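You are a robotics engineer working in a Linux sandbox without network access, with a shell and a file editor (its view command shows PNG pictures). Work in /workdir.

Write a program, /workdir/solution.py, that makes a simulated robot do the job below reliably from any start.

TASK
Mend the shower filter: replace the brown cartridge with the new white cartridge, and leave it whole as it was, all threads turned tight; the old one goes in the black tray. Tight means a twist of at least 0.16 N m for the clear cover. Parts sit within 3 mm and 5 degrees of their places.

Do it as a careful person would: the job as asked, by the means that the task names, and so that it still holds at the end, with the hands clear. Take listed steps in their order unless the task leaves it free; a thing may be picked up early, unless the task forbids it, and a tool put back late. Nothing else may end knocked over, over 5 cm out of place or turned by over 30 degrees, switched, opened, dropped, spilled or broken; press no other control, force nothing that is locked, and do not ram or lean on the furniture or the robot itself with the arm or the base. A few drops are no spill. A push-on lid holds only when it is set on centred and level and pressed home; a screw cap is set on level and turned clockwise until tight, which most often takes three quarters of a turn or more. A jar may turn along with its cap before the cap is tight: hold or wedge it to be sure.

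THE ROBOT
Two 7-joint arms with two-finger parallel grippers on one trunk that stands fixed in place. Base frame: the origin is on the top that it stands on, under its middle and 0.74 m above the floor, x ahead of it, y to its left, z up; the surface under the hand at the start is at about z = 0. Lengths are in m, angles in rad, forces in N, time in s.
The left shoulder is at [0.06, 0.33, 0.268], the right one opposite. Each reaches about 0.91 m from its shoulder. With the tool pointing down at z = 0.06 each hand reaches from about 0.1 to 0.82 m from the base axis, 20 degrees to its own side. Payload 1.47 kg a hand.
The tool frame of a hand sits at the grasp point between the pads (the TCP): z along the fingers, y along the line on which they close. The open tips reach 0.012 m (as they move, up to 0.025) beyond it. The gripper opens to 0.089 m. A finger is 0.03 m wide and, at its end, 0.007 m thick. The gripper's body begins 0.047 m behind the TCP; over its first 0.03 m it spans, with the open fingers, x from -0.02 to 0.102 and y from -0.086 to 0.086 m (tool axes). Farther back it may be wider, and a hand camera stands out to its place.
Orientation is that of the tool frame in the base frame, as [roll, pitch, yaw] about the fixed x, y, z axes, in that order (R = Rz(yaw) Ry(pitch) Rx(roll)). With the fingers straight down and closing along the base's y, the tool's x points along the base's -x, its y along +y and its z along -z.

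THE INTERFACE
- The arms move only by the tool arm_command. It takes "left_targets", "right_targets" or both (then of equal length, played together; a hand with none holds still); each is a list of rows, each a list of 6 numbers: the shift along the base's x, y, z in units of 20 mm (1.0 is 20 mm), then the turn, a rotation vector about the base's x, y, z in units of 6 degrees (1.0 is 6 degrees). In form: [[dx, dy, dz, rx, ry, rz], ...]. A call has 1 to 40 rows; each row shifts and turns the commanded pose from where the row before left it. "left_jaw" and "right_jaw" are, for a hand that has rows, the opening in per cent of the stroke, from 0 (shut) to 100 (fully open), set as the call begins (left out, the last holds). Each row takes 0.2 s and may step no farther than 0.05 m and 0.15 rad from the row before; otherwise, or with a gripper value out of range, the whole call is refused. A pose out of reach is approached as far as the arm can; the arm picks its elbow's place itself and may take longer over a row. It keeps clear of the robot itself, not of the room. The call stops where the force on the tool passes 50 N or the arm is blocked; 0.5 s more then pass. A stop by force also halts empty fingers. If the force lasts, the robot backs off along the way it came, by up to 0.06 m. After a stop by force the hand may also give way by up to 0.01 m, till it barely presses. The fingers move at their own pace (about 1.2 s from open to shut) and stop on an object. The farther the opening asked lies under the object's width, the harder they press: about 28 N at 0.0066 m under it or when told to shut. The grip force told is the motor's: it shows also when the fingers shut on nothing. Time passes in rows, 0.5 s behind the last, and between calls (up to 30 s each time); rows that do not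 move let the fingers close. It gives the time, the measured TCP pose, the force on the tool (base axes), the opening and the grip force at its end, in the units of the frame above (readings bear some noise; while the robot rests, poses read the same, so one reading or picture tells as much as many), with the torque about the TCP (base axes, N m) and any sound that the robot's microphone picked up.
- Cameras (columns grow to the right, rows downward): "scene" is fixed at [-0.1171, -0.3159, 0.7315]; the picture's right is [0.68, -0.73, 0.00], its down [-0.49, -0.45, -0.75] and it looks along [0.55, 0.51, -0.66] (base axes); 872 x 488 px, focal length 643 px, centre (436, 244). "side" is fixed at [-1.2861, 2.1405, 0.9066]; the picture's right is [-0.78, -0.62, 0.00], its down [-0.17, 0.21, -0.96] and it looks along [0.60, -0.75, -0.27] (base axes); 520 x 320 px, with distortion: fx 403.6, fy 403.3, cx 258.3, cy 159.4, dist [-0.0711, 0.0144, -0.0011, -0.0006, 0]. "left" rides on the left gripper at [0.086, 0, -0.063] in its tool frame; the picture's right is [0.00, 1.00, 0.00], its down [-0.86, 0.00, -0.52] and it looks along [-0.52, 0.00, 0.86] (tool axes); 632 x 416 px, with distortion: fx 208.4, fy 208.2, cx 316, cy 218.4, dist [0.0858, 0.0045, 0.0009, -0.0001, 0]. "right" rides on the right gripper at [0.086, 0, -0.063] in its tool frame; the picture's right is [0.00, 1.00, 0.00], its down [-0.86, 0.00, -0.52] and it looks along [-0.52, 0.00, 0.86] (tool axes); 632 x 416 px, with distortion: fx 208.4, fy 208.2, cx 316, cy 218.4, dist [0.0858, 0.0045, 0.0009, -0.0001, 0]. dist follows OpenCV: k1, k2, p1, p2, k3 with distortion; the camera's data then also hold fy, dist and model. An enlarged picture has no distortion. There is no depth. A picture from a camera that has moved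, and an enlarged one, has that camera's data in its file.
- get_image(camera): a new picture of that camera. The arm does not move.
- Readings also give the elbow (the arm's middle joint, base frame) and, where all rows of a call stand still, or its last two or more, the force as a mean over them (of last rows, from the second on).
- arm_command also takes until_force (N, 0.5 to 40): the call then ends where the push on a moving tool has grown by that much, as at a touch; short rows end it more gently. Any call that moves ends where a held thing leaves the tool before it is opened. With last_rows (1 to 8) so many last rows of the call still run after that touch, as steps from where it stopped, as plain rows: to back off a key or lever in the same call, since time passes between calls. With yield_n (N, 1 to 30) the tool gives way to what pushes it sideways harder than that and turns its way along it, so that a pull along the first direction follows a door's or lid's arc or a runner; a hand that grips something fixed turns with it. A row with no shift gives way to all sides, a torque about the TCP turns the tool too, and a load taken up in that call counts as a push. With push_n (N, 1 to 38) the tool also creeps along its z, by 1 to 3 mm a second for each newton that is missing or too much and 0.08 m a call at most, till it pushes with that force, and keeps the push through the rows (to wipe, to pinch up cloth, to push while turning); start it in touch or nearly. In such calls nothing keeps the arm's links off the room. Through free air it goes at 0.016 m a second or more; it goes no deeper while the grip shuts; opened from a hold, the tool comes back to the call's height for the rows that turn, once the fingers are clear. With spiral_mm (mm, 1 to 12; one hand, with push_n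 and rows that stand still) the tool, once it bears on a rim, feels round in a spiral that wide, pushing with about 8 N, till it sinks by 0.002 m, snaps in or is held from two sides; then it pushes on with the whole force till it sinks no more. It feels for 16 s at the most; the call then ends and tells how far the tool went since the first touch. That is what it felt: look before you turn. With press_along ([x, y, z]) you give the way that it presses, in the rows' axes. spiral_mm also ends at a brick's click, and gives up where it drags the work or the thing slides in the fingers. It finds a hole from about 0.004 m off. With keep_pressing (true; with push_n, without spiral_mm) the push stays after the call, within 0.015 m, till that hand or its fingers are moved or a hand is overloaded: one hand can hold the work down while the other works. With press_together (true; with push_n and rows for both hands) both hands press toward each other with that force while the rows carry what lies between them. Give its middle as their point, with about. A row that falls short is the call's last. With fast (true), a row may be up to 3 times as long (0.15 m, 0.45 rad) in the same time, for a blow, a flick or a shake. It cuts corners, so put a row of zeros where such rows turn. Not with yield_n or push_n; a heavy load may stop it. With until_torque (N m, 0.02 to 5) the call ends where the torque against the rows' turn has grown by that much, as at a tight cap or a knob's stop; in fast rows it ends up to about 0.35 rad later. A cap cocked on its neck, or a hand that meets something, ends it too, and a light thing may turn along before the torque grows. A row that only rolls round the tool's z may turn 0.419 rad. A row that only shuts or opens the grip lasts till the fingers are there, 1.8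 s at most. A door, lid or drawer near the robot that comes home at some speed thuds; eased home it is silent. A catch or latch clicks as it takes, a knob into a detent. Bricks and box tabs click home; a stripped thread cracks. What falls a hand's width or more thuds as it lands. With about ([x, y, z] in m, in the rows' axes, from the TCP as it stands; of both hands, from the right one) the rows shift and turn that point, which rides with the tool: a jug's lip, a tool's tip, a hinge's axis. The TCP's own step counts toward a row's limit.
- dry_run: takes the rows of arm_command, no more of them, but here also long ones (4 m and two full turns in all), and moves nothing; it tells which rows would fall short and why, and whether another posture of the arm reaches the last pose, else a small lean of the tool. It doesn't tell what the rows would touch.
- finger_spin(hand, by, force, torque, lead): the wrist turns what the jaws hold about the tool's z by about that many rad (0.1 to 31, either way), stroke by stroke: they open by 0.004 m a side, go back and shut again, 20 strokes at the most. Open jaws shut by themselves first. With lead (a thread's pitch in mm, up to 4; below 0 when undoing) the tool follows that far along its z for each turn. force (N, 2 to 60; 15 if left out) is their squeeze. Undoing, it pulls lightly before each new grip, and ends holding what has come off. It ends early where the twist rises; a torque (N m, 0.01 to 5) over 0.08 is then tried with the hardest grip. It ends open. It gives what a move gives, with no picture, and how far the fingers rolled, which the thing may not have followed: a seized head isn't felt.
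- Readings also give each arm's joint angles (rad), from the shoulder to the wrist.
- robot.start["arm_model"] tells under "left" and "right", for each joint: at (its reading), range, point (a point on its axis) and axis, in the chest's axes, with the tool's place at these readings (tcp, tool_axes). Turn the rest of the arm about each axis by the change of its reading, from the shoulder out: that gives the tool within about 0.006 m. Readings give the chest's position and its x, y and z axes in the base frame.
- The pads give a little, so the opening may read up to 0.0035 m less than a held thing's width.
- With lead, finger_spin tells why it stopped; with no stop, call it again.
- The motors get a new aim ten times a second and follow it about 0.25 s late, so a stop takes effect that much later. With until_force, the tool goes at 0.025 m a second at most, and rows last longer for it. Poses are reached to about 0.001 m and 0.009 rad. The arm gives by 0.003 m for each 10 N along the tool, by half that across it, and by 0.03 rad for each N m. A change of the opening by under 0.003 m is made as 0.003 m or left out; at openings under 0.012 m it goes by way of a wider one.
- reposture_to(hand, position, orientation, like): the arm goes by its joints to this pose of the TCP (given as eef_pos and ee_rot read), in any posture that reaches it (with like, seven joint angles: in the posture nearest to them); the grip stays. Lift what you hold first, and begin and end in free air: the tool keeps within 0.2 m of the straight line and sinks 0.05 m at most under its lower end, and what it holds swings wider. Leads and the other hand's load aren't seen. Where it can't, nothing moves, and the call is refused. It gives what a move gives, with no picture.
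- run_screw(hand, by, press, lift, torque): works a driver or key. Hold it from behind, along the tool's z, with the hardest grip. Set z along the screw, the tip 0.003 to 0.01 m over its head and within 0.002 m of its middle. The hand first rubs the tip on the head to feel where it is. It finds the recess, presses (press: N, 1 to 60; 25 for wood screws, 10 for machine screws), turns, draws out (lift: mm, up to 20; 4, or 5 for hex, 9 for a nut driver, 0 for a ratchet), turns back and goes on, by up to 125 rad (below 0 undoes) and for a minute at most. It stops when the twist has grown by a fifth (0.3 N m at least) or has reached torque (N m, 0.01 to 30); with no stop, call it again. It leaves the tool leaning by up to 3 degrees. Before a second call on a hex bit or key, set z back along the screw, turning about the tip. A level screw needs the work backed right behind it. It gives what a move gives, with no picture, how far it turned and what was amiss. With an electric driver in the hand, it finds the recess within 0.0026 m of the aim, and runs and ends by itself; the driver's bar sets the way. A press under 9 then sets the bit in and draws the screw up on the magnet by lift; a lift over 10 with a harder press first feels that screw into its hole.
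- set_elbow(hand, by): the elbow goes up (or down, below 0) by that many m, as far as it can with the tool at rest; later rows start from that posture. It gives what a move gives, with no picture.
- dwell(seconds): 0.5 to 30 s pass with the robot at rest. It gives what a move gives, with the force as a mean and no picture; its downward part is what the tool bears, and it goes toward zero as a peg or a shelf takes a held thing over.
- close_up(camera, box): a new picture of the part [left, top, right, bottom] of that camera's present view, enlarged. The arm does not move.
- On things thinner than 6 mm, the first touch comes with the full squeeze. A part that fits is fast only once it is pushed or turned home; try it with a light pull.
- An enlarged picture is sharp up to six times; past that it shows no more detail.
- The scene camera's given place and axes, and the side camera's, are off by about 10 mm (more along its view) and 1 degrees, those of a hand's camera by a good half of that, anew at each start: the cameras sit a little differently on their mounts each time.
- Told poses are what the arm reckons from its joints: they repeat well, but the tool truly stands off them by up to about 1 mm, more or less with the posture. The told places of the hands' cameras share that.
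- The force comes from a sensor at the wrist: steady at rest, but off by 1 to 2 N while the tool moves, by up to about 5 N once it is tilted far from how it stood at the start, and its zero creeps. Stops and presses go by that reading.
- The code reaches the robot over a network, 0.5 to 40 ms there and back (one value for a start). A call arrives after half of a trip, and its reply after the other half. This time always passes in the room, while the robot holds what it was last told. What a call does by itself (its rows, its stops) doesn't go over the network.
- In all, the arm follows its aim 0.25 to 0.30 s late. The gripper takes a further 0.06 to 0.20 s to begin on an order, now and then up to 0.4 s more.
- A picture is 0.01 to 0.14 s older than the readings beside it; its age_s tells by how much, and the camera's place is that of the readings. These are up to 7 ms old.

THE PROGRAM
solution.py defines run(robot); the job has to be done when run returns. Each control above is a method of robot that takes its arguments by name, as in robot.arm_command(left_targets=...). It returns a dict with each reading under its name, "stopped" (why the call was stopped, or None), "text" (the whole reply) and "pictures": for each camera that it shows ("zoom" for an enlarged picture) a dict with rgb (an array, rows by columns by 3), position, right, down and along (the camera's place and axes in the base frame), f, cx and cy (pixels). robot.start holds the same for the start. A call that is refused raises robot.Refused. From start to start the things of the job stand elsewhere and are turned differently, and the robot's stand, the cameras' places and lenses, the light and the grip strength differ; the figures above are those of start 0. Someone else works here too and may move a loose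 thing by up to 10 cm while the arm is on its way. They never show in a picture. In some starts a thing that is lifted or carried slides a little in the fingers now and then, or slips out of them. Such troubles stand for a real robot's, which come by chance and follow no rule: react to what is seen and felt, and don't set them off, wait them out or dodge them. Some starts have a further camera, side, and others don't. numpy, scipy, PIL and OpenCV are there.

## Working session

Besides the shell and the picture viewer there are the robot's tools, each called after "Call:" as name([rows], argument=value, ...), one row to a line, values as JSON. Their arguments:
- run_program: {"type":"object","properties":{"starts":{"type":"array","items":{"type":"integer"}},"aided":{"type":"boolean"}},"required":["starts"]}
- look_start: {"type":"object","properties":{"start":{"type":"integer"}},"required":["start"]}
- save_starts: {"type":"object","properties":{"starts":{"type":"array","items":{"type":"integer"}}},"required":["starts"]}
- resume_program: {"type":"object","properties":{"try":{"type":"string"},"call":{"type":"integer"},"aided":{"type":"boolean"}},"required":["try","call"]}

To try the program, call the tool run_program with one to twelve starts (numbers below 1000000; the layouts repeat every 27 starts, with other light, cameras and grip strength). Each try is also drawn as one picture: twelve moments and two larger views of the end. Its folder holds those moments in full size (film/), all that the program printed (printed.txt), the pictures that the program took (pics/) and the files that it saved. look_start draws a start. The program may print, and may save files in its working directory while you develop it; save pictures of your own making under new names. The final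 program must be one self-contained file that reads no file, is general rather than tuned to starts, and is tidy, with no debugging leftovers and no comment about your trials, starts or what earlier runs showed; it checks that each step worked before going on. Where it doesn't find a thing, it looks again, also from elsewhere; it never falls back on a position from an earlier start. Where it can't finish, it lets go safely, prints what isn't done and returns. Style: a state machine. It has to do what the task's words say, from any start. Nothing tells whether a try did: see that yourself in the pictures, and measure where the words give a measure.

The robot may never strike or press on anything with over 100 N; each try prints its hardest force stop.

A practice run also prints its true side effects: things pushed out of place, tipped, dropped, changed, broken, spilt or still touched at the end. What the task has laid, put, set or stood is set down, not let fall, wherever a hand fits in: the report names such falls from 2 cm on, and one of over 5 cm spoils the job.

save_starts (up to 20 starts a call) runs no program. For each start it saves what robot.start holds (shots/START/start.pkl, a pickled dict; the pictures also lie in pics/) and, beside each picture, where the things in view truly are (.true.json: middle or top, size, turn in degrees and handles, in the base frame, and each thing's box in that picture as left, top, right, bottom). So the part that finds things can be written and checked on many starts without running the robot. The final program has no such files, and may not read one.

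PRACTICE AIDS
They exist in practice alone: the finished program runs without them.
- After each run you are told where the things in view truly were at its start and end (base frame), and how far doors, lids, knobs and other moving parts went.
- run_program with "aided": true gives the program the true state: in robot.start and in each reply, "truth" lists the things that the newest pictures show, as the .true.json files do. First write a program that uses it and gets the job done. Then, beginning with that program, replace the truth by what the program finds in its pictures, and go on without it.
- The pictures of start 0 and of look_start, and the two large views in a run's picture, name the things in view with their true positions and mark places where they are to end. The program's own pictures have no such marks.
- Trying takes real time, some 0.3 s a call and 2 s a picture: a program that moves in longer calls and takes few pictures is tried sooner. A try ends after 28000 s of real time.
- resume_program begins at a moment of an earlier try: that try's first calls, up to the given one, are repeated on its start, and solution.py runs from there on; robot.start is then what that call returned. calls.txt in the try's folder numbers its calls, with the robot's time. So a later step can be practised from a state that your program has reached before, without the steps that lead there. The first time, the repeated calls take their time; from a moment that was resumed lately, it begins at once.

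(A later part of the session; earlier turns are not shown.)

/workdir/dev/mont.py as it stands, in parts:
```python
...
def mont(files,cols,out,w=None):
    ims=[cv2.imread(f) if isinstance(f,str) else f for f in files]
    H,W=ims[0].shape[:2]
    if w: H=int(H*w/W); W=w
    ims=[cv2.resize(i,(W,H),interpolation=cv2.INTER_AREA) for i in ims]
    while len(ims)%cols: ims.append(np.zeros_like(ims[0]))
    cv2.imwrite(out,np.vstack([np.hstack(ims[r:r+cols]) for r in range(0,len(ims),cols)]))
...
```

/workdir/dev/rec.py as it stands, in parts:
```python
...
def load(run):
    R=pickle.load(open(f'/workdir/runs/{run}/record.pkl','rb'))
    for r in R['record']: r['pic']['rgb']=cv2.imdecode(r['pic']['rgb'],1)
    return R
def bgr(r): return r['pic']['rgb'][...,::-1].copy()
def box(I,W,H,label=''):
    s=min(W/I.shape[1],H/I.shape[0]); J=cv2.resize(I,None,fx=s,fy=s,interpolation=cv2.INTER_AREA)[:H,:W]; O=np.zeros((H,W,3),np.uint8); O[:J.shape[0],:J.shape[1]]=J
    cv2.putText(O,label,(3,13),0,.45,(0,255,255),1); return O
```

```bash
cd /workdir/dev; cat src/p3.py
```

```text
# --------------------------------------------------------------------- job

ORDER = (NEW, SIEVE, SEAL, COVER)
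PUSH_FITS = (OLD, NEW, SEAL)
HOLDS = {SEAL: (0.066, 0.040), OLD: (0.054, 0.049)}  # height and width of what the helper grips
HEADINGS = np.arange(-180, 180, 10) * DEG
CRUISE = 0.15             # height at which fingers and loads pass over all parts
LOOKOUT = 0.36            # height at which the hands pass over the leaflet
THREAD = 3 * 2 * np.pi    # turn of the cover from free to seated
THREAD_RISE = 0.009
TIGHT, AIMED_TWIST = 0.16, 0.27
FIRM_PUSH, LIGHT_PUSH = 38, 10  # the table's friction under these holds the body still


class State(Enum):
    SURVEY = auto()
    DECIDE = auto()
    LOOSEN = auto()
    UNSCREW = auto()
    PULL = auto()
    PICK = auto()
    PARK = auto()
    DISCARD = auto()
    FIT = auto()
    PRESS = auto()
    SCREW = auto()
    TIGHTEN = auto()
    CHECK = auto()
    RECOVER = auto()
    SEARCH = auto()
    FINISH = auto()
    DONE = auto()


def grip_poses(thing, heading, lean=0.0):
    """Tool poses over a part, with the part lifted, and at the part."""
    part, axes = PARTS[thing.kind], hand_axes(heading, lean)
    tips = thing.foot + thing.axes[:, 2] * (part.grip_at + 0.015 * abs(np.sin(lean)))
    tcp = tips - axes[:, 2] * tip_reach(part.grip_width)
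    return [(tcp + Z * rise, axes) for rise in (CRUISE - tips[2], CRUISE - thing.foot[2], 0)]


def place_poses(load, foot, heading):
    """Tool poses that hold a load upright over a place, and on it."""
    axis = load.axes[:, 2]
    axes = hand_axes(heading, np.arctan2(-axis[0], -axis[2]))
    return [(point - axes @ load.foot, axes) for point in (at_height(foot, CRUISE), foot)]


def hold_poses(foot, kind, heading, dip):
    """The helper's way in from the side to what it grips while a part is pulled."""
    height, width = HOLDS[kind]
    axes = hand_axes(heading, dip - np.pi / 2)
    tcp = at_height(foot, height) + axes[:, 2] * (0.008 - tip_reach(width))
    aside = tcp - 0.05 * axes[:, 2]
    return [(aside + 0.1 * Z - 0.04 * axes[:, 2], axes), (aside, axes), (tcp, axes)]


class Job:
    """The state machine; each state is the method of its name and returns the next state."""

    def __init__(self, robot):
        readings = dict(robot.start)
        self.arms = [Arm(robot, side, readings) for side in ("left", "right")]
        self.arm = self.worker = self.arms[0]
        self.scene = Scene()
        self.things, self.stack = self.scene.things, self.scene.stack
        self.planner = Planner(self.arms, self.things)
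        self.part = None    # the part in work
        self.lost = None    # the thing to search for
        self.seated = True  # whether the top part of the stack is known to be home
        self.twist = 0.0    # with which the cover was tightened
        self.checked = False
        self.setbacks = Counter()

    def run(self):
        state = State.SURVEY
        while state is not State.DONE:
            try:
                state = getattr(self, state.name.lower())()
            except (Stuck, self.arm.robot.Refused) as trouble:
                print(f"{state.name.lower()}: {trouble}")
                state = self.set_back(state, trouble)
        print(self.report())

    def set_back(self, state, trouble):
        if state is State.FINISH:
            return State.DONE
        if isinstance(trouble, Lost):
            self.lost = self.things[trouble.thing.kind] = trouble.thing
        self.setbacks[state, self.part] += 1
        return State.RECOVER if self.setbacks[state, self.part] <= 4 else State.FINISH

    def report(self):
        if self.checked:
            return f"Done: the cartridge is replaced and the cover tightened with {self.twist:.2f} N m."
        left = [f"the {name} is not fitted" for name in ORDER if name not in self.stack or NEW not in self.stack]
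        left += [] if self.scrapped() else [f"the {OLD} is not in the {SCRAP}"]
        left += [] if self.twist >= TIGHT else [f"the {COVER} is not tightened"]
        return "Not done: " + "; ".join(left or ["the result is not confirmed"]) + "."

    def scrapped(self):
        return OLD in self.things and OLD not in self.stack and self.things[SCRAP].covers(self.things[OLD].middle)

    # States.

    def survey(self):
        """Find the things from above and share out the work between the hands."""
        for arm in self.arms:
            arm.rise(max(LOOKOUT - arm.tcp[2], 0.0))
        views = []
        for turns, places in enumerate([((0.27, 0.2, 0), (0.45, 0.2, 180)),
                                        ((0.36, 0.3, -90), (0.36, 0.12, -135)),
                                        ((0.52, 0.3, -120), (0.22, 0.3, -45))]):
            for (x, y, heading), arm in product(places, self.arms):
                self.look_from(arm, np.array([x, y * arm.outward, LOOKOUT]), heading * DEG * arm.outward)
                views.append(View.take(arm))
            missing = self.scene.discover(views)
            if not missing:
                self.arm = self.worker = min(self.arms, key=lambda arm: norm(self.things[NEW].foot - arm.shoulder))
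                self.stand_by(self.helper)
                return State.DECIDE
        raise Stuck(f"the {missing} is nowhere to be seen")

    def decide(self):
        """Choose the next step from where the parts are."""
        if self.lost:
            return State.SEARCH
        wanted = ORDER[min(len(self.stack), 3)]
        if self.arm.load:
            self.part = self.arm.load.kind
            if self.part == OLD:
                return State.DISCARD
            return State.FIT if self.part == wanted and self.scrapped() else State.PARK
        if OLD not in self.stack and not self.scrapped():
            self.part = OLD
            self.use(self.helper if self.reaches(self.helper, OLD, SCRAP) else self.worker)
            return State.PICK
        self.use(self.worker)
        if OLD in self.stack:
            self.part = self.stack[-1]
            return {COVER: State.LOOSEN, SIEVE: State.PICK}.get(self.part, State.PULL)
        if not self.seated:
            self.part = self.stack[-1]
            return State.SCREW if self.part == COVER else State.PRESS
        self.part = wanted
        if wanted not in self.stack:
            return State.PICK
        return State.TIGHTEN if self.twist < TIGHT else State.CHECK

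    def loosen(self):
        """Break the cover loose while pressing the filter onto the table."""
        arm = self.arm
        zero = self.clamp_cover(self.sweep()[0])
        for step in range(12):
            arm.spin(5 * DEG, 0.045, push_n=FIRM_PUSH, keep_pressing=True)
            if step >= 3 and zero - arm.twist < 0.15:
                arm.ease()
                return State.UNSCREW
        arm.ease()
        arm.spin(-60 * DEG, 0.1)
        raise Stuck("the filter turns along with its cover")

    def unscrew(self):
        """Turn the cover until it lifts off without the filter's weight."""
        arm, (low, high), turned = self.arm, self.sweep(), 0.0
        while turned < 2 * THREAD:
            zero = self.regrip(low, THREAD_RISE * min(turned / THREAD, 1))
            arm.spin(high - low, push_n=LIGHT_PUSH)
            arm.ease()
            turned += high - low
            if turned > THREAD + 1.0:
                standing = arm.tcp
                arm.rise(0.008, pace=0.004)
                arm.rest(3)
                if zero - arm.push < 2.5:
                    self.scene.shift(BODY, at_height(standing - self.things[BODY].foot, 0))
                    self.things[COVER].foot = at_height(arm.tcp, PARTS[COVER].seat + THREAD_RISE + 0.008)
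                    self.lift(COVER)
                    return State.DECIDE
                arm.feel(standing - 0.004 * Z, 3.0, pace=0.002)
        raise Stuck("the cover does not come off")

    def pull(self):
        """Pull the top part out of its push fit while the helper holds what is under it."""
        arm, helper, name = self.arm, self.helper, self.part
        for _ in range(3):
            teams = self.team_plans(name)
            (heading, dip), hold, lean, grip = teams[3 * self.setbacks[State.PULL, name] % len(teams)]
            self.planner.travel(arm, [grip])
            self.planner.travel(helper, [hold])
            if self.scene.locate(arm, name) < 0.012:
                break
            self.stand_by(helper)
        else:
            raise Stuck("the filter does not stay in one place")
        helper.jaw(HOLDS[name][1] + 0.022)
        for tcp, axes in hold_poses(self.things[BODY].foot, name, heading, dip)[1:]:
            if not helper.feel(tcp, 6.0, axes):
                raise Stuck("the helper meets something on its way")
        helper.grip(HOLDS[name][1], BODY)
        self.scene.measure(arm, name)
        self.grasp(name, heading, lean)
        self.lift(name)
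        self.withdraw(helper)
        return State.DECIDE

    def pick(self):
        """Take up a loose part."""
        name = self.part
        leans = (0, -10, 10) if name in (SIEVE, SEAL) else (0, -10, 10, -20, 20, -35)
        ways = list(product(HEADINGS, np.array(leans) * DEG))
        index = self.approach(name, lambda: [grip_poses(self.things[name], *way) for way in ways],
                              PARTS[name].grip_width + 0.022, bias=[8 * abs(lean) for _, lean in ways])
        self.grasp(name, *ways[index])
        self.lift(name)
        return State.DECIDE

    def park(self):
        """Stand the held part on a free spot near the filter."""
        arm = self.arm
        for _ in range(3):
            plans, spots = self.parking()
            plan = self.planner.travel(arm, plans)
            self.scene.review(View.take(arm))
            if self.room_at(spots[plan.option]) > -0.01:
                self.set_down(spots[plan.option])
                return State.DECIDE
        raise Stuck(f"there is no room for the {self.part}")

    def discard(self):
        """Stand the old cartridge in the black tray, or else where the other hand can take it."""
        if not self.reaches(self.arm, SCRAP):
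            return State.PARK
        self.approach(SCRAP, lambda: [place_poses(self.arm.load, self.things[SCRAP].foot + Z * TRAY_FLOOR, h)
                                      for h in HEADINGS])
        self.set_down(self.things[SCRAP].foot + Z * TRAY_FLOOR)
        return State.DECIDE

    def fit(self):
        """Lower the held part onto the filter until it is engaged."""
        arm, name, part = self.arm, self.part, PARTS[self.part]
        carrier = NEW if name in (SIEVE, SEAL) else BODY

        def poses(height, heading):
            thing = self.things[carrier]
            mouth = thing.foot + thing.axes[:, 2] * (part.mouth - thing.foot[2])
            return place_poses(arm.load, at_height(mouth, height), heading)

        heading = HEADINGS[self.approach(carrier, lambda: [poses(part.seat, h) for h in HEADINGS])]
        self.scene.inspect(arm)
        arm.settle(*poses(part.mouth + 0.008, heading)[1], within=0.0005)
        if name != COVER and self.setbacks[State.FIT, name]:
            arm.feel(poses(part.mouth - 0.003, heading)[1][0], 3.0, pace=0.002)
            arm.rest(4, push_n=12, spiral_mm=4, press_along=[0, 0, -1])
            arm.ease()
        arm.feel(poses(part.seat, heading)[1][0], 16.0 if name in PUSH_FITS else 4.0, pace=0.002)
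        arm.ease()
        self.scene.inspect(arm)
        engaged = part.seat + THREAD_RISE + 0.002 if name == COVER else part.mouth - 0.003
        if arm.carried().foot[2] > engaged:
            raise Stuck(f"the {name} does not go on")
        self.stack.append(name)
        self.seated = False
        self.release()
        return State.DECIDE

    def press(self):
        """Press the top part home with the finger tips and check its height."""
        name, part = self.part, PARTS[self.part]
        self.approach(name, lambda: [grip_poses(self.things[name], h) for h in HEADINGS],
                      bias=np.abs(wrap(HEADINGS - self.arm.heading)))
        proud = self.touch_top(name, 38.0 if name in PUSH_FITS else 5.0)
        if proud > 0.002:
            raise Stuck(f"the {name} stands {proud * 1000:.0f} mm over its seat")
        self.things[name].foot = at_height(self.things[name].foot, part.seat)
        self.seated = True
        return State.DECIDE

    def screw(self):
        """Turn the cover down to its seat."""
        arm, (low, high) = self.arm, self.sweep()
        self.approach(COVER, lambda: [grip_poses(self.things[COVER], high)], STROKE)
        self.grasp(COVER, high)
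        for stroke in range(1, int(1.6 * THREAD / (high - low)) + 2):
            stopped = not arm.spin(low - high, push_n=LIGHT_PUSH, until_torque=0.07)
            arm.ease()
            if stopped and stroke * (high - low) > THREAD - 1.0:
                break
            self.regrip(high, THREAD_RISE * max(1 - stroke * (high - low) / THREAD, 0))
        self.let_cover_go()
        proud = self.touch_top(COVER, 5.0)
        if proud > 0.002:
            raise Stuck(f"the cover stands {proud * 1000:.0f} mm over its seat")
        self.things[COVER].foot = at_height(self.things[BODY].foot, PARTS[COVER].seat)
        self.seated = True
        return State.DECIDE

    def tighten(self):
        """Turn the seated cover until the wrist feels the aimed twist."""
        arm = self.arm
        zero, twists = self.clamp_cover(np.mean(self.sweep()) + 0.5), [0.0]
        while len(twists) < 16 and min(twists[-2:]) < AIMED_TWIST:
            arm.rows([np.r_[0, 0, 0, -0.035 * Z]] * 2 + [np.zeros(6)], push_n=FIRM_PUSH, keep_pressing=True)
            twists.append(arm.twist - zero)
        arm.ease()
        self.let_cover_go()
        if sorted(twists)[-2] < TIGHT + 0.04:
            raise Stuck("the cover does not get tight")
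        self.twist = sorted(twists)[-2]
        return State.DECIDE

    def check(self):
        """See that the filter stands whole and the old cartridge is in its tray."""
        self.scene.locate(self.arm, BODY)
        self.checked = self.scrapped()
        return State.FINISH if self.checked else State.DECIDE

    def recover(self):
        """Get both hands free and up after a setback."""
        self.back_off(self.arm)
        if self.things:
            self.withdraw(self.planner.other(self.arm))
        return State.DECIDE if self.things else State.SURVEY

    def search(self):
        """Look for a lost thing from several sides."""
        self.scene.locate(self.arm, self.lost.kind)
        self.lost = None
        return State.DECIDE

    def finish(self):
        """Put down what is held and take the hands away."""
        self.back_off(self.arm)
        self.withdraw(self.planner.other(self.arm))
        if self.arm.load:
            self.park()
        self.stand_by(self.arm)
        return State.DONE

    # Choices.

    @property
    def helper(self):
        return self.planner.other(self.worker)

    def reaches(self, arm, *names):
        return all(norm((self.things[name].foot - arm.shoulder)[:2]) < 0.65 for name in names)

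    def sweep(self):
        """The widest range of headings through which the worker can turn on the cover."""
        cover = Thing(COVER, at_height(self.things[BODY].foot, 0.02))
        inward = self.arm.shoulder - cover.foot
        headings = np.arctan2(inward[1], inward[0]) + np.linspace(-2.7, 2.7, 37)
        plans = self.planner.plans(self.arm, [grip_poses(cover, h)[::2] for h in headings], rolls=(0,),
                                   opening=0.08, touching=self.scene.names(BODY), gap=0.012)
        clear = np.unique([plan.option for plan in plans])
        run = max(np.split(clear, np.flatnonzero(np.diff(clear) > 1) + 1), key=len)
        if len(run) < 8:
            raise NoWay("there is no room to turn the cover")
        return headings[run[0]], headings[run[-1]]

    def team_plans(self, name):
        """Ways, best first, in which the helper holds the filter and the worker grips a part on it."""
        home, touching, teams = self.things[BODY].foot, self.scene.names(BODY), []
        sides, leans = list(product(HEADINGS, np.array([12, 17, 22]) * DEG)), np.array([0, 6, 11, 16]) * DEG
        over_tray = np.arctan2(*(self.things[SCRAP].foot - home)[1::-1])
        holds = self.planner.plans(self.helper, [hold_poses(home, name, *side) for side in sides],
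                                   bias=[abs(wrap(heading - over_tray)) + 5 * dip for heading, dip in sides],
                                   other_q=np.zeros(7), opening=HOLDS[name][1] + 0.022, touching=touching)
        for hold in holds[:30]:
            options = [grip_poses(self.things[name], sides[hold.option][0], lean) for lean in leans]
            grips = self.planner.plans(self.worker, options, bias=10 * leans, other_q=hold.postures[[0, 2, 2]],
                                       opening=PARTS[name].grip_width + 0.022, touching=touching)
            teams += [(sides[hold.option], hold, leans[grip.option], grip) for grip in grips[:1]]
        if not teams:
            raise NoWay("the hands cannot both get at the filter")
        return sorted(teams, key=lambda team: team[1].cost + team[3].cost)

    def room_at(self, spot):
        """By how much a spot has more room than a part and the hand that takes it need."""
        wanted = {LEAFLET: 0.06, SCRAP: 0.04, SPARES: 0.04, SIEVE: 0.055, SEAL: 0.055, BODY: 0.06}
        room = []
        for name, thing in self.things.items():
            gap = thing.distance(at_height(spot, max(thing.middle[2], 0.01)))
            if name in TRAYS:
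                gap = (np.abs((spot - thing.foot) @ thing.axes)[:2] - TRAYS[name][:2]).max()
                gap = abs(gap + TRAY_WALL / 2) if name == SPARES else gap
            room.append(gap - wanted.get(name, 0.085))
        return min(room)

    def parking(self):
        """Plans to stand the load on free spots that leave the helper's way open, and their spots."""
        arm, other, home = self.arm, self.planner.other(self.arm), self.things[BODY].foot
        known = [a.shoulder for a in self.arms] + [p for thing in self.things.values() for p in thing.corners()]
        hull = cv2.convexHull(np.float32(known)[:, :2] * 1000)
        spots = [home + (x, y, 0) for x, y in product(np.arange(-0.3, 0.31, 0.02), repeat=2)]
        spots = [at_height(s, self.scene.floor(s)) for s in spots
                 if cv2.pointPolygonTest(hull, tuple(s[:2] * 1000), True) > 10 and self.room_at(s) > 0]
        if self.part == OLD:
            spots = [s for s in spots if norm((s - other.shoulder)[:2]) < 0.62]
        for name in set(HOLDS) & set(self.stack):
            middles, radii, _ = self.helper.balls(self.team_plans(name)[0][1].postures, STROKE)
            spots = [s for s in spots if (Thing(self.part, s).distance(middles) - radii).min() > 0.03]
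        cost = [20 * norm(s - home) - 60 * min(self.room_at(s), 0.02) for s in spots]
        options = [(cost[i], spots[i], h) for i in np.argsort(cost)[:60] for h in HEADINGS[::3]]
        if not options:
            raise NoWay(f"there is no room for the {self.part}")
        cost, spots, _ = zip(*options)
        poses = [place_poses(arm.load, spot, heading) for _, spot, heading in options]
        return self.planner.plans(arm, poses, bias=np.array(cost), touching=[self.part],
                                  opening=PARTS[self.part].grip_width + 0.022), spots

    # Moves that the states share.

    def use(self, arm):
        if arm is not self.arm:
            self.stand_by(self.arm)
            self.arm = arm

    def look_from(self, arm, tcp, heading):
        turns = np.linspace(-0.9, 0.9, 7)
        options = [[(tcp, hand_axes(heading + by))] for by in turns]
        self.planner.travel(arm, self.planner.plans(arm, options, bias=5 * np.abs(turns)))

    def stand_by(self, arm):
        tcp = at_height(arm.shoulder + (0.27, 0.15 * arm.outward, 0), LOOKOUT + 0.02)
        if norm(arm.tcp - tcp) > 0.01:
            self.look_from(arm, tcp, -arm.outward * np.pi / 2)

    def back_off(self, arm):
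        """Let go of what is not carried, and rise over all parts."""
        arm.ease()
        if not arm.load and arm.read("finger_force") > 5:
            arm.jaw(arm.opening + 0.018)
        lowest = arm.carried().foot[2] if arm.load else arm.tcp[2] - 0.025
        if lowest < CRUISE - 0.005:
            arm.rise(CRUISE - lowest, pace=0.01)

    def withdraw(self, arm):
        """Let go of the filter, if the hand is at it, and leave the way it came."""
        if arm.tcp[2] < CRUISE:
            arm.jaw(max(arm.opening, 0.07))
            arm.glide(arm.tcp - 0.05 * arm.axes[:, 2], pace=0.01)
            arm.glide(arm.tcp + 0.1 * Z - 0.04 * arm.axes[:, 2])
        self.stand_by(arm)

    def approach(self, name, options, opening=None, bias=0.0):
        """Go over a thing by one of the options and see it there; tell which option it was."""
        arm = self.arm
        for _ in range(4):
            plans = self.planner.plans(arm, options(), bias=bias, opening=opening, touching=self.scene.names(name))
            plan = self.planner.travel(arm, plans)
            shift = self.scene.locate(arm, name)
            if shift < 0.02 and not arm.calibrated and not arm.load:
                self.calibrate(name)
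            elif shift < 0.012:
                return plan.option
        raise Stuck(f"the {name} does not stay in one place")

    def calibrate(self, name):
        """Find how the camera sits on the hand by viewing a thing from three sides and two heights."""
        arm, foot, views = self.arm, self.things[name].foot, []
        inward = np.arctan2(*(arm.shoulder - foot)[1::-1])
        sides = np.array([2.0, 0, -2.0]) * np.copysign(1, wrap(arm.heading - inward))
        for side, heights in zip(sides, [(0.17, 0.25), (0.25, 0.17), (0.17, 0.25)]):
            turns = np.linspace(-0.6, 0.6, 5)
            options = [[(at_height(foot, z), hand_axes(inward + side + by)) for z in heights] for by in turns]
            plans = self.planner.plans(arm, options, rolls=(0,), bias=5 * np.abs(turns))
            if plans:
                plan = self.planner.travel(arm, plans)
                views.append(View.take(arm, self.scene.group(name)))
                arm.glide(*plan.poses[1])
                views.append(View.take(arm, self.scene.group(name)))
        self.scene.calibrate(arm, name, views)

    def grasp(self, name, heading, lean=0.0, deeper=0.0):
        arm, width = self.arm, PARTS[name].grip_width
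        over, _, (tcp, axes) = grip_poses(self.things[name], heading, lean)
        arm.jaw(width + 0.022)
        arm.settle(*over)
        if not arm.feel(tcp - deeper * Z, axes=axes):
            raise Stuck(f"the fingers meet something over the {name}")
        zero = arm.twist
        arm.grip(width, name, softly=name == SEAL and name not in self.stack)  # it has to stay round
        return zero

    def lift(self, name):
        arm = self.arm
        arm.take(self.things.pop(name))
        if name in self.stack:
            self.stack.remove(name)
            arm.rise(PARTS[name].mouth + 0.005 - arm.carried().foot[2], pace=0.004)
        arm.rise(CRUISE - arm.carried().foot[2], pace=0.015)

    def release(self):
        arm, thing = self.arm, self.arm.carried()
        self.things[thing.kind], arm.load = thing, None
        arm.jaw(arm.opening + 0.014)
        arm.rise(CRUISE + 0.025 - arm.tcp[2], pace=0.015)

    def set_down(self, spot):
        arm, name, heading = self.arm, self.part, self.arm.heading
        self.scene.inspect(arm)
        over, (tcp, axes) = place_poses(arm.load, spot, heading)
        arm.settle(*over)
        if not arm.feel(tcp + 0.012 * Z):
            raise Stuck(f"the {name} meets something on its way down")
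        if arm.feel(tcp - 0.012 * Z, 3.0, pace=0.002):
            raise Stuck(f"nothing bears the {name}")
        self.release()
        self.things[name] = Thing(name, spot)
        self.scene.locate(arm, name)

    def touch_top(self, name, force):
        """Press on a mounted part, astride the stem; tell how far it stands over its seat."""
        arm, part, thing = self.arm, PARTS[name], self.things[name]
        top = part.seat + (DRUM if name == NEW else part.height) + tip_reach(0.018)
        arm.jaw(0.018)
        arm.settle(at_height(thing.foot + thing.axes[:, 2] * part.height, CRUISE + 0.025), hand_axes(arm.heading))
        arm.feel(at_height(arm.tcp, top - 0.006), pace=0.003)
        if force > 10:
            arm.rest(5, push_n=force)
            arm.ease()
            arm.rise(0.004)
            arm.feel(at_height(arm.tcp, top - 0.006), pace=0.002)
        proud = arm.tcp[2] - top
        arm.rise(CRUISE + 0.025 - arm.tcp[2])
        return proud

    def clamp_cover(self, heading):
        """Take the cover deep in the hand and press on it; tell the wrist's twist before."""
        self.approach(COVER, lambda: [grip_poses(self.things[COVER], heading)], STROKE)
        zero = self.grasp(COVER, heading, deeper=0.015)
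        self.arm.rest(6, push_n=FIRM_PUSH, keep_pressing=True)
        return zero

    def regrip(self, heading, rise):
        """Swing the open hand back round the cover; tell the force on the free hand."""
        arm = self.arm
        inward = np.arctan2(*(arm.shoulder - arm.tcp)[1::-1])
        cover = Thing(COVER, at_height(arm.tcp, PARTS[COVER].seat + rise))
        arm.jaw(0.076)
        arm.glide(*grip_poses(cover, arm.heading)[-1], pace=0.01)
        arm.spin(wrap(heading - inward) - wrap(arm.heading - inward))
        arm.settle(*grip_poses(cover, heading)[-1])
        zero = arm.push
        arm.grip(PARTS[COVER].grip_width, COVER)
        return zero

    def let_cover_go(self):
        self.scene.shift(BODY, at_height(self.arm.tcp - self.things[COVER].foot, 0))
        self.arm.jaw(0.076)
        self.arm.rise(CRUISE + 0.025 - self.arm.tcp[2])


def run(robot):
    Job(robot).run()
```

```bash
cd /workdir/dev; cat src/stub.py src/debug.py build.sh rec.py common.py mont.py ed.py lg.sh st.sh
```

```text
class View:
    @staticmethod
    def take(arm, group=None):
        v=View(); v.arm=arm
        if group is None:
            r=arm.robot.get_image(camera=arm.side)
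        else:
            pts=[]
            for t in group:
                if t.kind in TRAYS: pts+=t.corners(); continue
                rad,h=(0.05,0.047) if t.kind==BODY else (PARTS[t.kind].radius,PARTS[t.kind].height)
                pts+=[t.foot+t.axes@((rad+0.012)*np.cos(a),(rad+0.012)*np.sin(a),z) for a in np.arange(8)*np.pi/4 for z in (0,h)]
            d=(np.array(pts)-arm.tcp)@arm.axes-[0.086,0,-0.063]
            z=np.maximum(d@[-0.516,0,0.857],0.02); uv=np.c_[316+208*d[:,1]/z,218+208*(d@[-0.857,0,-0.516])/z]
            lo=np.clip(uv.min(0),0,[600,390]); hi=np.clip(uv.max(0),lo+20,[631,415])
            r=arm.robot.close_up(camera=arm.side,box=[int(x) for x in (*lo,*hi)])
        return v

class Scene:
    def __init__(s): s.things={}; s.stack=[]
    def names(s,name): return [BODY]+s.stack if name==BODY or name in s.stack else [name]
    def group(s,name): return [s.things[n] for n in s.names(name)]
    def floor(s,p): return TRAY_FLOOR if any(s.things[n].covers(p) for n in TRAYS) else 0.0
    def shift(s,name,by):
        for n in s.names(name): s.things[n]=s.things[n].moved(by)
    def discover(s,views):
        s.things.update({k:true_thing(k) for k in NAMES}); s.stack[:]=[OLD,SIEVE,SEAL,COVER]
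    def review(s,view):
        for k in s.things: s.things[k]=true_thing(k)
    def locate(s,arm,name):
        b=s.things[name].foot
        s.review(View.take(arm)); s.measure(arm,name)
        return norm((b-s.things[name].foot)[:2])
    def measure(s,arm,name): s.review(View.take(arm,s.group(name)))
    def inspect(s,arm):
        View.take(arm,[arm.carried()]); arm.take(true_thing(arm.load.kind))
    def calibrate(s,arm,name,views): arm.calibrated=True


# ---- development only
import pickle, sys, time, traceback
np.set_printoptions(precision=4, suppress=True, linewidth=220)
NAMES={BODY:'shower filter body',OLD:'brown cartridge',NEW:'white cartridge',SIEVE:'steel sieve',SEAL:'red seal',COVER:'clear cover',SCRAP:'black tray',SPARES:'spares tray',LEAFLET:'shower filter leaflet'}
TRUTH={}; RECORD=[]
def true_thing(k):
    t=TRUTH[NAMES[k]]; c=np.array(t['centre'])
    if k in PARTS: return Thing(k,c-Z*PARTS[k].height/2)
    return Thing(k,at_height(c,0),turn(Z,t['yaw']*DEG))
class Proxy:
    def __init__(s,robot): s._r=robot; s.start=robot.start; s.Refused=robot.Refused; s.n=0; s.job=None; s.see(robot.start)
    def see(s,r):
        for t in r.get('truth') or []:
            if 'centre' in t and t['name'] in NAMES.values():
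                o=TRUTH.get(t['name'])
                if o and (norm(np.array(o['centre'])-t['centre'])>0.0025 or abs(o['tilt']-t['tilt'])>1 or (abs(o['yaw']-t['yaw'])>2 and t['name'] in (NAMES[BODY],NAMES[SCRAP],NAMES[SPARES],NAMES[LEAFLET]))): print('      T',t['name'],t['centre'],t['yaw'],t['tilt'])
                TRUTH[t['name']]=t
    def __getattr__(s,name):
        def call(**kw):
            s.n+=1
            who=[f.name for f in traceback.extract_stack()[:-1] if f.name not in('run','call','rows','<module>','<lambda>','<genexpr>','take','main','traced','_run_code','_run_module_as_main')][-4:]
            try: r=getattr(s._r,name)(**kw)
            except s.Refused as e: s.n-=1; print('  REFUSED',name,e,kw.get('like')); raise
            J=s.job
            if name in('get_image','close_up'):
                s.see(r); p=dict(next(iter(r['pictures'].values()))); p['rgb']=cv2.imencode('.png',p['rgb'])[1]
                arm=next(a for a in J.arms if a.side==kw['camera'])
                RECORD.append(dict(n=s.n,who=who,zoom=name=='close_up',side=arm.side,pic=p,truth={k:TRUTH.get(v) for k,v in NAMES.items()},
                    readings={k:v for k,v in arm.readings.items() if k.startswith(('left_','right_'))},stack=list(J.stack),part=J.part,mount=arm.mount.copy(),
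                    load=arm.load and (arm.load.kind,arm.load.foot,arm.load.axes),things={k:(t.foot.copy(),t.axes.copy()) for k,t in J.things.items()}))
                print('  #%d'%s.n,'/'.join(who),name)
                return r
            side=kw.get('hand') or ('left' if 'left_targets' in kw else 'right'); g=lambda k:np.array(r[side+'_'+k])
            extra={k:(str(v)[11:18]+str(v)[28:60] if k=='stopped' else str(v)[:90]) for k,v in r.items() if not (k.startswith(('left_','right_','stopped in')) or k in('text','truth','pictures','clock','chest position','chest axes','stops so far') or 'allow a turn' in k) and v is not None}
            if 'like' in kw and np.abs(g('joint angles')-kw['like']).max()>0.1: extra['unlike']=np.round(g('joint angles')-kw['like'],2)
            print('  #%d'%s.n,'/'.join(who),side[0],'t',r['clock'],g('eef_pos'),'F',g('force'),'Mz',g('moment')[2],'w',g('grip_width'),g('finger_force'),'q',np.round(g('joint angles'),1),extra or '')
            return r
        return call
def run(robot):
    OUT=sys.stdout; sys.stdout=LOG=open('log.txt','w',buffering=1)
    p=Proxy(robot); p.job=job=Job(p)
    for st in State:
        n=st.name.lower()
        if hasattr(job,n) and n!='decide':
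            def wrapit(f,n):
                def traced(): print('STATE',n,job.part,job.arm.side,'cpu %.0f'%time.process_time()); return f()
                return traced
            setattr(job,n,wrapit(getattr(job,n),n))
    try: job.run()
    except Exception: traceback.print_exc(file=sys.stdout)
    pickle.dump(dict(start={k:v for k,v in robot.start.items() if k!='pictures'},record=RECORD),open('record.pkl','wb'))
    print('.\n'*0,end=''); LOG.close(); sys.stdout=OUT; print(*[l for l in open('log.txt') if not l.startswith((' ','STATE')) or 'REFUSED' in l][-12:],sep='',end='')
    print('SUMMARY calls',p.n,'pictures',len(RECORD),'setbacks',{(k[0].name,k[1]):v for k,v in job.setbacks.items() if v},'cpu %.0f'%time.process_time())
#!/bin/bash
# build.sh stub|debug|final
cd /workdir/dev/src
case $1 in
 stub) cat p1.py stub.py p3.py debug.py;;
 debug) cat p1.py p2.py p3.py debug.py;;
 final) cat p1.py p2.py p3.py;;
esac > /workdir/solution.py
python3 -m pyflakes /workdir/solution.py 2>/dev/null; python3 -c "import ast;ast.parse(open('/workdir/solution.py').read())"; wc -l /workdir/solution.py
from common import *
from mont import mont
def load(run):
    R=pickle.load(open(f'/workdir/runs/{run}/record.pkl','rb'))
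    for r in R['record']: r['pic']['rgb']=cv2.imdecode(r['pic']['rgb'],1)
    return R
def bgr(r): return r['pic']['rgb'][...,::-1].copy()
def box(I,W,H,label=''):
    s=min(W/I.shape[1],H/I.shape[0]); J=cv2.resize(I,None,fx=s,fy=s,interpolation=cv2.INTER_AREA)[:H,:W]; O=np.zeros((H,W,3),np.uint8); O[:J.shape[0],:J.shape[1]]=J
    cv2.putText(O,label,(3,13),0,.45,(0,255,255),1); return O
import json,pickle,glob
import numpy as np
def truth(s):
    T={}
    for f in glob.glob(f'/workdir/shots/{s}/pics/*.true.json'):
        for t in json.load(open(f))['things']:
            if 'centre' in t: T[t['name']]=t
    return T
def start(s): return pickle.load(open(f'/workdir/shots/{s}/start.pkl','rb'))
import cv2
from scipy.spatial.transform import Rotation as Rot
def proj(pic,P):
    d=np.asarray(P)-pic['position']; z=d@pic['along']; x=d@pic['right']/z; y=d@pic['down']/z
    if 'dist' in pic:
        k1,k2,p1,p2,k3=pic['dist']; r2=x*x+y*y; k=1+k1*r2+k2*r2*r2
        x,y=x*k+2*p1*x*y+p2*(r2+2*x*x),y*k+p1*(r2+2*y*y)+2*p2*x*y
    return np.stack([pic['cx']+pic['f']*x,pic['cy']+pic.get('fy',pic['f'])*y],-1)
import sys,cv2,numpy as np
def mont(files,cols,out,w=None):
    ims=[cv2.imread(f) if isinstance(f,str) else f for f in files]
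    H,W=ims[0].shape[:2]
    if w: H=int(H*w/W); W=w
    ims=[cv2.resize(i,(W,H),interpolation=cv2.INTER_AREA) for i in ims]
    while len(ims)%cols: ims.append(np.zeros_like(ims[0]))
    cv2.imwrite(out,np.vstack([np.hstack(ims[r:r+cols]) for r in range(0,len(ims),cols)]))
if __name__=='__main__':
    mont(sys.argv[3:],int(sys.argv[1]),'/workdir/dev/m.png',int(sys.argv[2]) or None)
def sub(f,*pairs):
    s=open(f).read()
    for a,b in pairs:
        assert a in s,a
        s=s.replace(a,b)
    open(f,'w').write(s)
def between(f,a,b,new):
    s=open(f).read(); i=s.index(a); j=s.index(b,i+1) if b else len(s)
    open(f,'w').write(s[:i]+new+s[j:])
#!/bin/bash
# lg.sh RUN FROM TO : compact log
awk -v a=$2 -v b=$3 '{ if ($1 ~ /^#/) n=substr($1,2)+0; if (n>=a && n<=b) print }' /workdir/runs/$1/log.txt | sed 's/  */ /g; s/\[ /[/g; s/ \]/]/g; s/\/glide//; s/\/rest//; s/_run_code\///; s/_run_module_as_main\///; s/ t [0-9.]* / /' | { if [ -z "$4" ]; then sed 's/ q \[[^]]*\]//'; else cat; fi; } | cut -c1-190
#!/bin/bash
# st.sh RUN 'state regex' : compact log of the matching states
awk -v p="$2" '/^STATE/{on=($0 ~ p)} on' /workdir/runs/$1/log.txt | sed 's/  */ /g; s/\[ /[/g; s/ \]/]/g; s/\/glide//; s/\/rest//; s/ t [0-9.]* / /; s/ q \[[^]]*\]//; s/: the force on the tool changed//; s/.stopped.: //; s/[a-z_]*\/\([a-z_]*\/[a-z_]*\) /\1 /' | grep -v -E "${3:-ease|get_image|close_up|swing|settle|/jaw|regrip}" | cut -c1-170
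```

```bash
cd /workdir/dev; cat > l1.py <<'E'
from rec import *
R=load('017_start22')
for i,r in enumerate(R['record']):
    print(i,r['n'],'/'.join(r['who'][-3:]),'Z' if r['zoom'] else 'W',r['side'][0],r['part'],r['load'] and r['load'][0],round(r['pic']['f']),end=' | ')
print()
print({k:v for k,v in R['record'][0]['pic'].items() if k!='rgb'})
print({k:v for k,v in R['record'][5]['pic'].items() if k!='rgb'})
print(R['record'][5]['truth'])
mont([box(bgr(r),632,416,str(i)) for i,r in enumerate(R['record'][:6])],3,'m.png')
E
python3 l1.py
```

```text
0 4 survey W l None None 208 | 1 6 survey W r None None 208 | 2 8 survey W l None None 208 | 3 10 survey W r None None 208 | 4 13 clamp_cover/approach/locate W l cover None 208 | 5 14 approach/locate/measure Z l cover None 544 | 6 16 clamp_cover/approach/calibrate Z l cover None 541 | 7 18 clamp_cover/approach/calibrate Z l cover None 779 | 8 20 clamp_cover/approach/calibrate Z l cover None 807 | 9 22 clamp_cover/approach/calibrate Z l cover None 550 | 10 24 clamp_cover/approach/calibrate Z l cover None 544 | 11 26 clamp_cover/approach/calibrate Z l cover None 787 | 12 28 clamp_cover/approach/locate W l cover None 208 | 13 29 approach/locate/measure Z l cover None 548 | 14 73 park W l cover cover 208 | 15 74 park/set_down/inspect Z l cover cover 407 | 16 80 park/set_down/locate W l cover None 208 | 17 81 set_down/locate/measure Z l cover None 792 | 18 87 pull/locate W l seal None 208 | 19 88 pull/locate/measure Z l seal None 557 | 20 93 pull/measure Z l seal None 557 | 21 105 park W l seal seal 208 | 22 106 park/set_down/inspect Z l seal seal 1308 | 23 112 park/set_down/locate W l seal None 208 | 24 113 set_down/locate/measure Z l seal None 1883 | 25 115 pick/approach/locate W l sieve None 208 | 26 116 approach/locate/measure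 Z l sieve None 625 | 27 123 park W l sieve sieve 208 | 28 124 park/set_down/inspect Z l sieve sieve 908 | 29 130 park/set_down/locate W l sieve None 208 | 30 131 set_down/locate/measure Z l sieve None 1618 | 31 137 pull/locate W l brown cartridge None 208 | 32 138 pull/locate/measure Z l brown cartridge None 560 | 33 143 pull/measure Z l brown cartridge None 560 | 34 157 discard/approach/locate W l brown cartridge brown cartridge 208 | 35 158 approach/locate/measure Z l brown cartridge brown cartridge 788 | 36 159 discard/set_down/inspect Z l brown cartridge brown cartridge 520 | 37 165 discard/set_down/locate W l brown cartridge None 208 | 38 166 set_down/locate/measure Z l brown cartridge None 775 | 39 168 pick/approach/locate W l white cartridge None 208 | 40 169 approach/locate/measure Z l white cartridge None 774 | 41 175 fit/approach/locate W l white cartridge white cartridge 208 | 42 176 approach/locate/measure Z l white cartridge white cartridge 780 | 43 177 fit/inspect Z l white cartridge white cartridge 431 | 44 183 fit/inspect Z l white cartridge white cartridge 427 | 45 187 press/approach/locate W l white cartridge None 208 | 46 188 approach/locate/measure Z l white cartridge None 580 | 47 200 pick/approach/locate W l sieve None 208 | 48 201 approach/locate/measure Z l sieve None 1586 | 49 207 fit/approach/locate W l sieve sieve 208 | 50 208 approach/locate/measure Z l sieve sieve 648 | 51 209 fit/inspect Z l sieve sieve 917 | 52 213 fit/inspect Z l sieve sieve 927 | 53 217 press/approach/locate W l sieve None 208 | 54 218 approach/locate/measure Z l sieve None 639 | 55 224 pick/approach/locate W l seal None 208 | 56 225 approach/locate/measure Z l seal None 1919 | 57 231 fit/approach/locate W l seal seal 208 | 58 232 approach/locate/measure Z l seal seal 579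 | 59 233 fit/inspect Z l seal seal 1307 | 60 238 fit/inspect Z l seal seal 1307 | 61 242 press/approach/locate W l seal None 208 | 62 243 approach/locate/measure Z l seal None 625 | 63 254 pick/approach/locate W l cover None 208 | 64 255 approach/locate/measure Z l cover None 799 | 65 261 fit/approach/locate W l cover cover 208 | 66 262 approach/locate/measure Z l cover cover 777 | 67 263 fit/inspect Z l cover cover 414 | 68 269 fit/inspect Z l cover cover 415 | 69 273 screw/approach/locate W l cover None 208 | 70 274 approach/locate/measure Z l cover None 516 | 71 305 clamp_cover/approach/locate W l cover None 208 | 72 306 approach/locate/measure Z l cover None 558 | 73 321 check/locate W l cover None 208 | 74 322 check/locate/measure Z l cover None 551 | 
{'position': array([0.183 , 0.1996, 0.4232]), 'right': array([5.e-04, 1.e+00, 8.e-04]), 'down': array([ 8.573e-01, -8.000e-04,  5.147e-01]), 'along': array([ 5.147e-01,  5.000e-04, -8.573e-01]), 'f': 208.4, 'cx': 316.0, 'cy': 218.4, 'fy': 208.2, 'dist': array([ 0.0858,  0.0045,  0.0009, -0.0001,  0.    ]), 'model': 'radial', 'age_s': 0.044}
{'position': array([0.1475, 0.1459, 0.2336]), 'right': array([0.4819, 0.8762, 0.0027]), 'down': array([ 0.7488, -0.4134,  0.518 ]), 'along': array([ 0.4551, -0.2476, -0.8553]), 'f': 544.1, 'cx': 319.7, 'cy': 252.6, 'age_s': 0.033}
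{'filter': {'name': 'shower filter body', 'centre': [0.224, 0.105, 0.024], 'size': [0.098, 0.058, 0.047], 'yaw': -124.0, 'tilt': 0, 'foot_top_z': [0.0, 0.047]}, 'brown cartridge': {'name': 'brown cartridge', 'centre': [0.224, 0.105, 0.061], 'size': [0.04, 0.04, 0.097], 'yaw': -124.0, 'tilt': 0, 'foot_top_z': [0.012, 0.109]}, 'white cartridge': {'name': 'white cartridge', 'centre': [0.247, 0.276, 0.054], 'size': [0.04, 0.04, 0.097], 'yaw': -85.0, 'tilt': 0, 'foot_top_z': [0.005, 0.102]}, 'sieve': {'name': 'steel sieve', 'centre': [0.224, 0.105, 0.087], 'size': [0.04, 0.04, 0.01], 'yaw': -124.0, 'tilt': 0, 'foot_top_z': [0.082, 0.092]}, 'seal': {'name': 'red seal', 'centre': [0.224, 0.105, 0.097], 'size': [0.027, 0.027, 0.01], 'yaw': -124.0, 'tilt': 0, 'foot_top_z': [0.092, 0.102]}, 'cover': {'name': 'clear cover', 'centre': [0.224, 0.105, 0.078], 'size': [0.058, 0.058, 0.085], 'yaw': -124.0, 'tilt': 0, 'foot_top_z': [0.035, 0.12]}, 'black tray': {'name': 'black tray', 'centre': [0.21, -0.078, 0.011], 'size': [0.13, 0.16, 0.022], 'yaw': -62.0, 'tilt': 0, 'foot_top_z': [0.0, 0.022]}, 'spares tray': {'name': 'spares tray', 'centre': [0.273, 0.324, 0.008], 'size': [0.21, 0.225, 0.016], 'yaw': -85.0, 'tilt': 0, 'foot_top_z': [0.0, 0.016]}, 'leaflet': {'name': 'shower filter leaflet', 'centre': [0.554, 0.062, 0.133], 'size': [0.42, 0.193, 0.265], 'yaw': -95.0, 'tilt': 0, 'foot_top_z': [0.0, 0.265]}}
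```

View /workdir/dev/m.png

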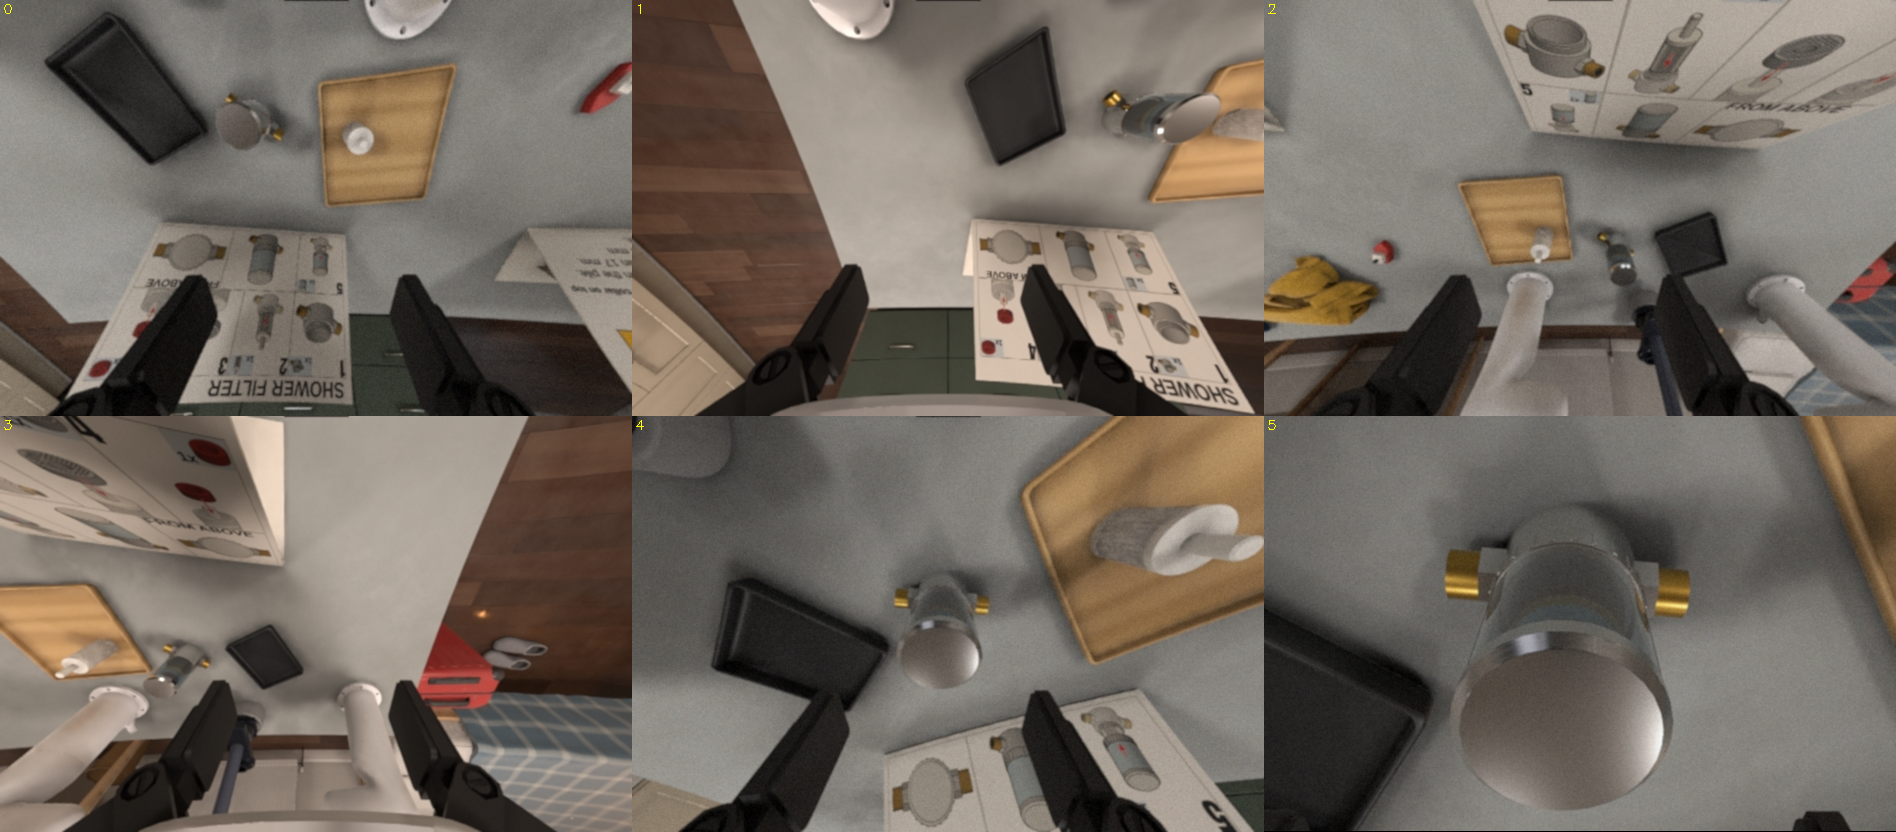

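```bash
cd /workdir/dev; cat > l1.py <<'E'
from rec import *
import sys
R=load(sys.argv[1])
mont([box(bgr(R['record'][int(i)]),632,416,str(i)) for i in sys.argv[2:]],3,'m.png')
E
python3 l1.py 017_start22 15 17 19 20 22 24 26 28 30
```

```text
(no output)
```

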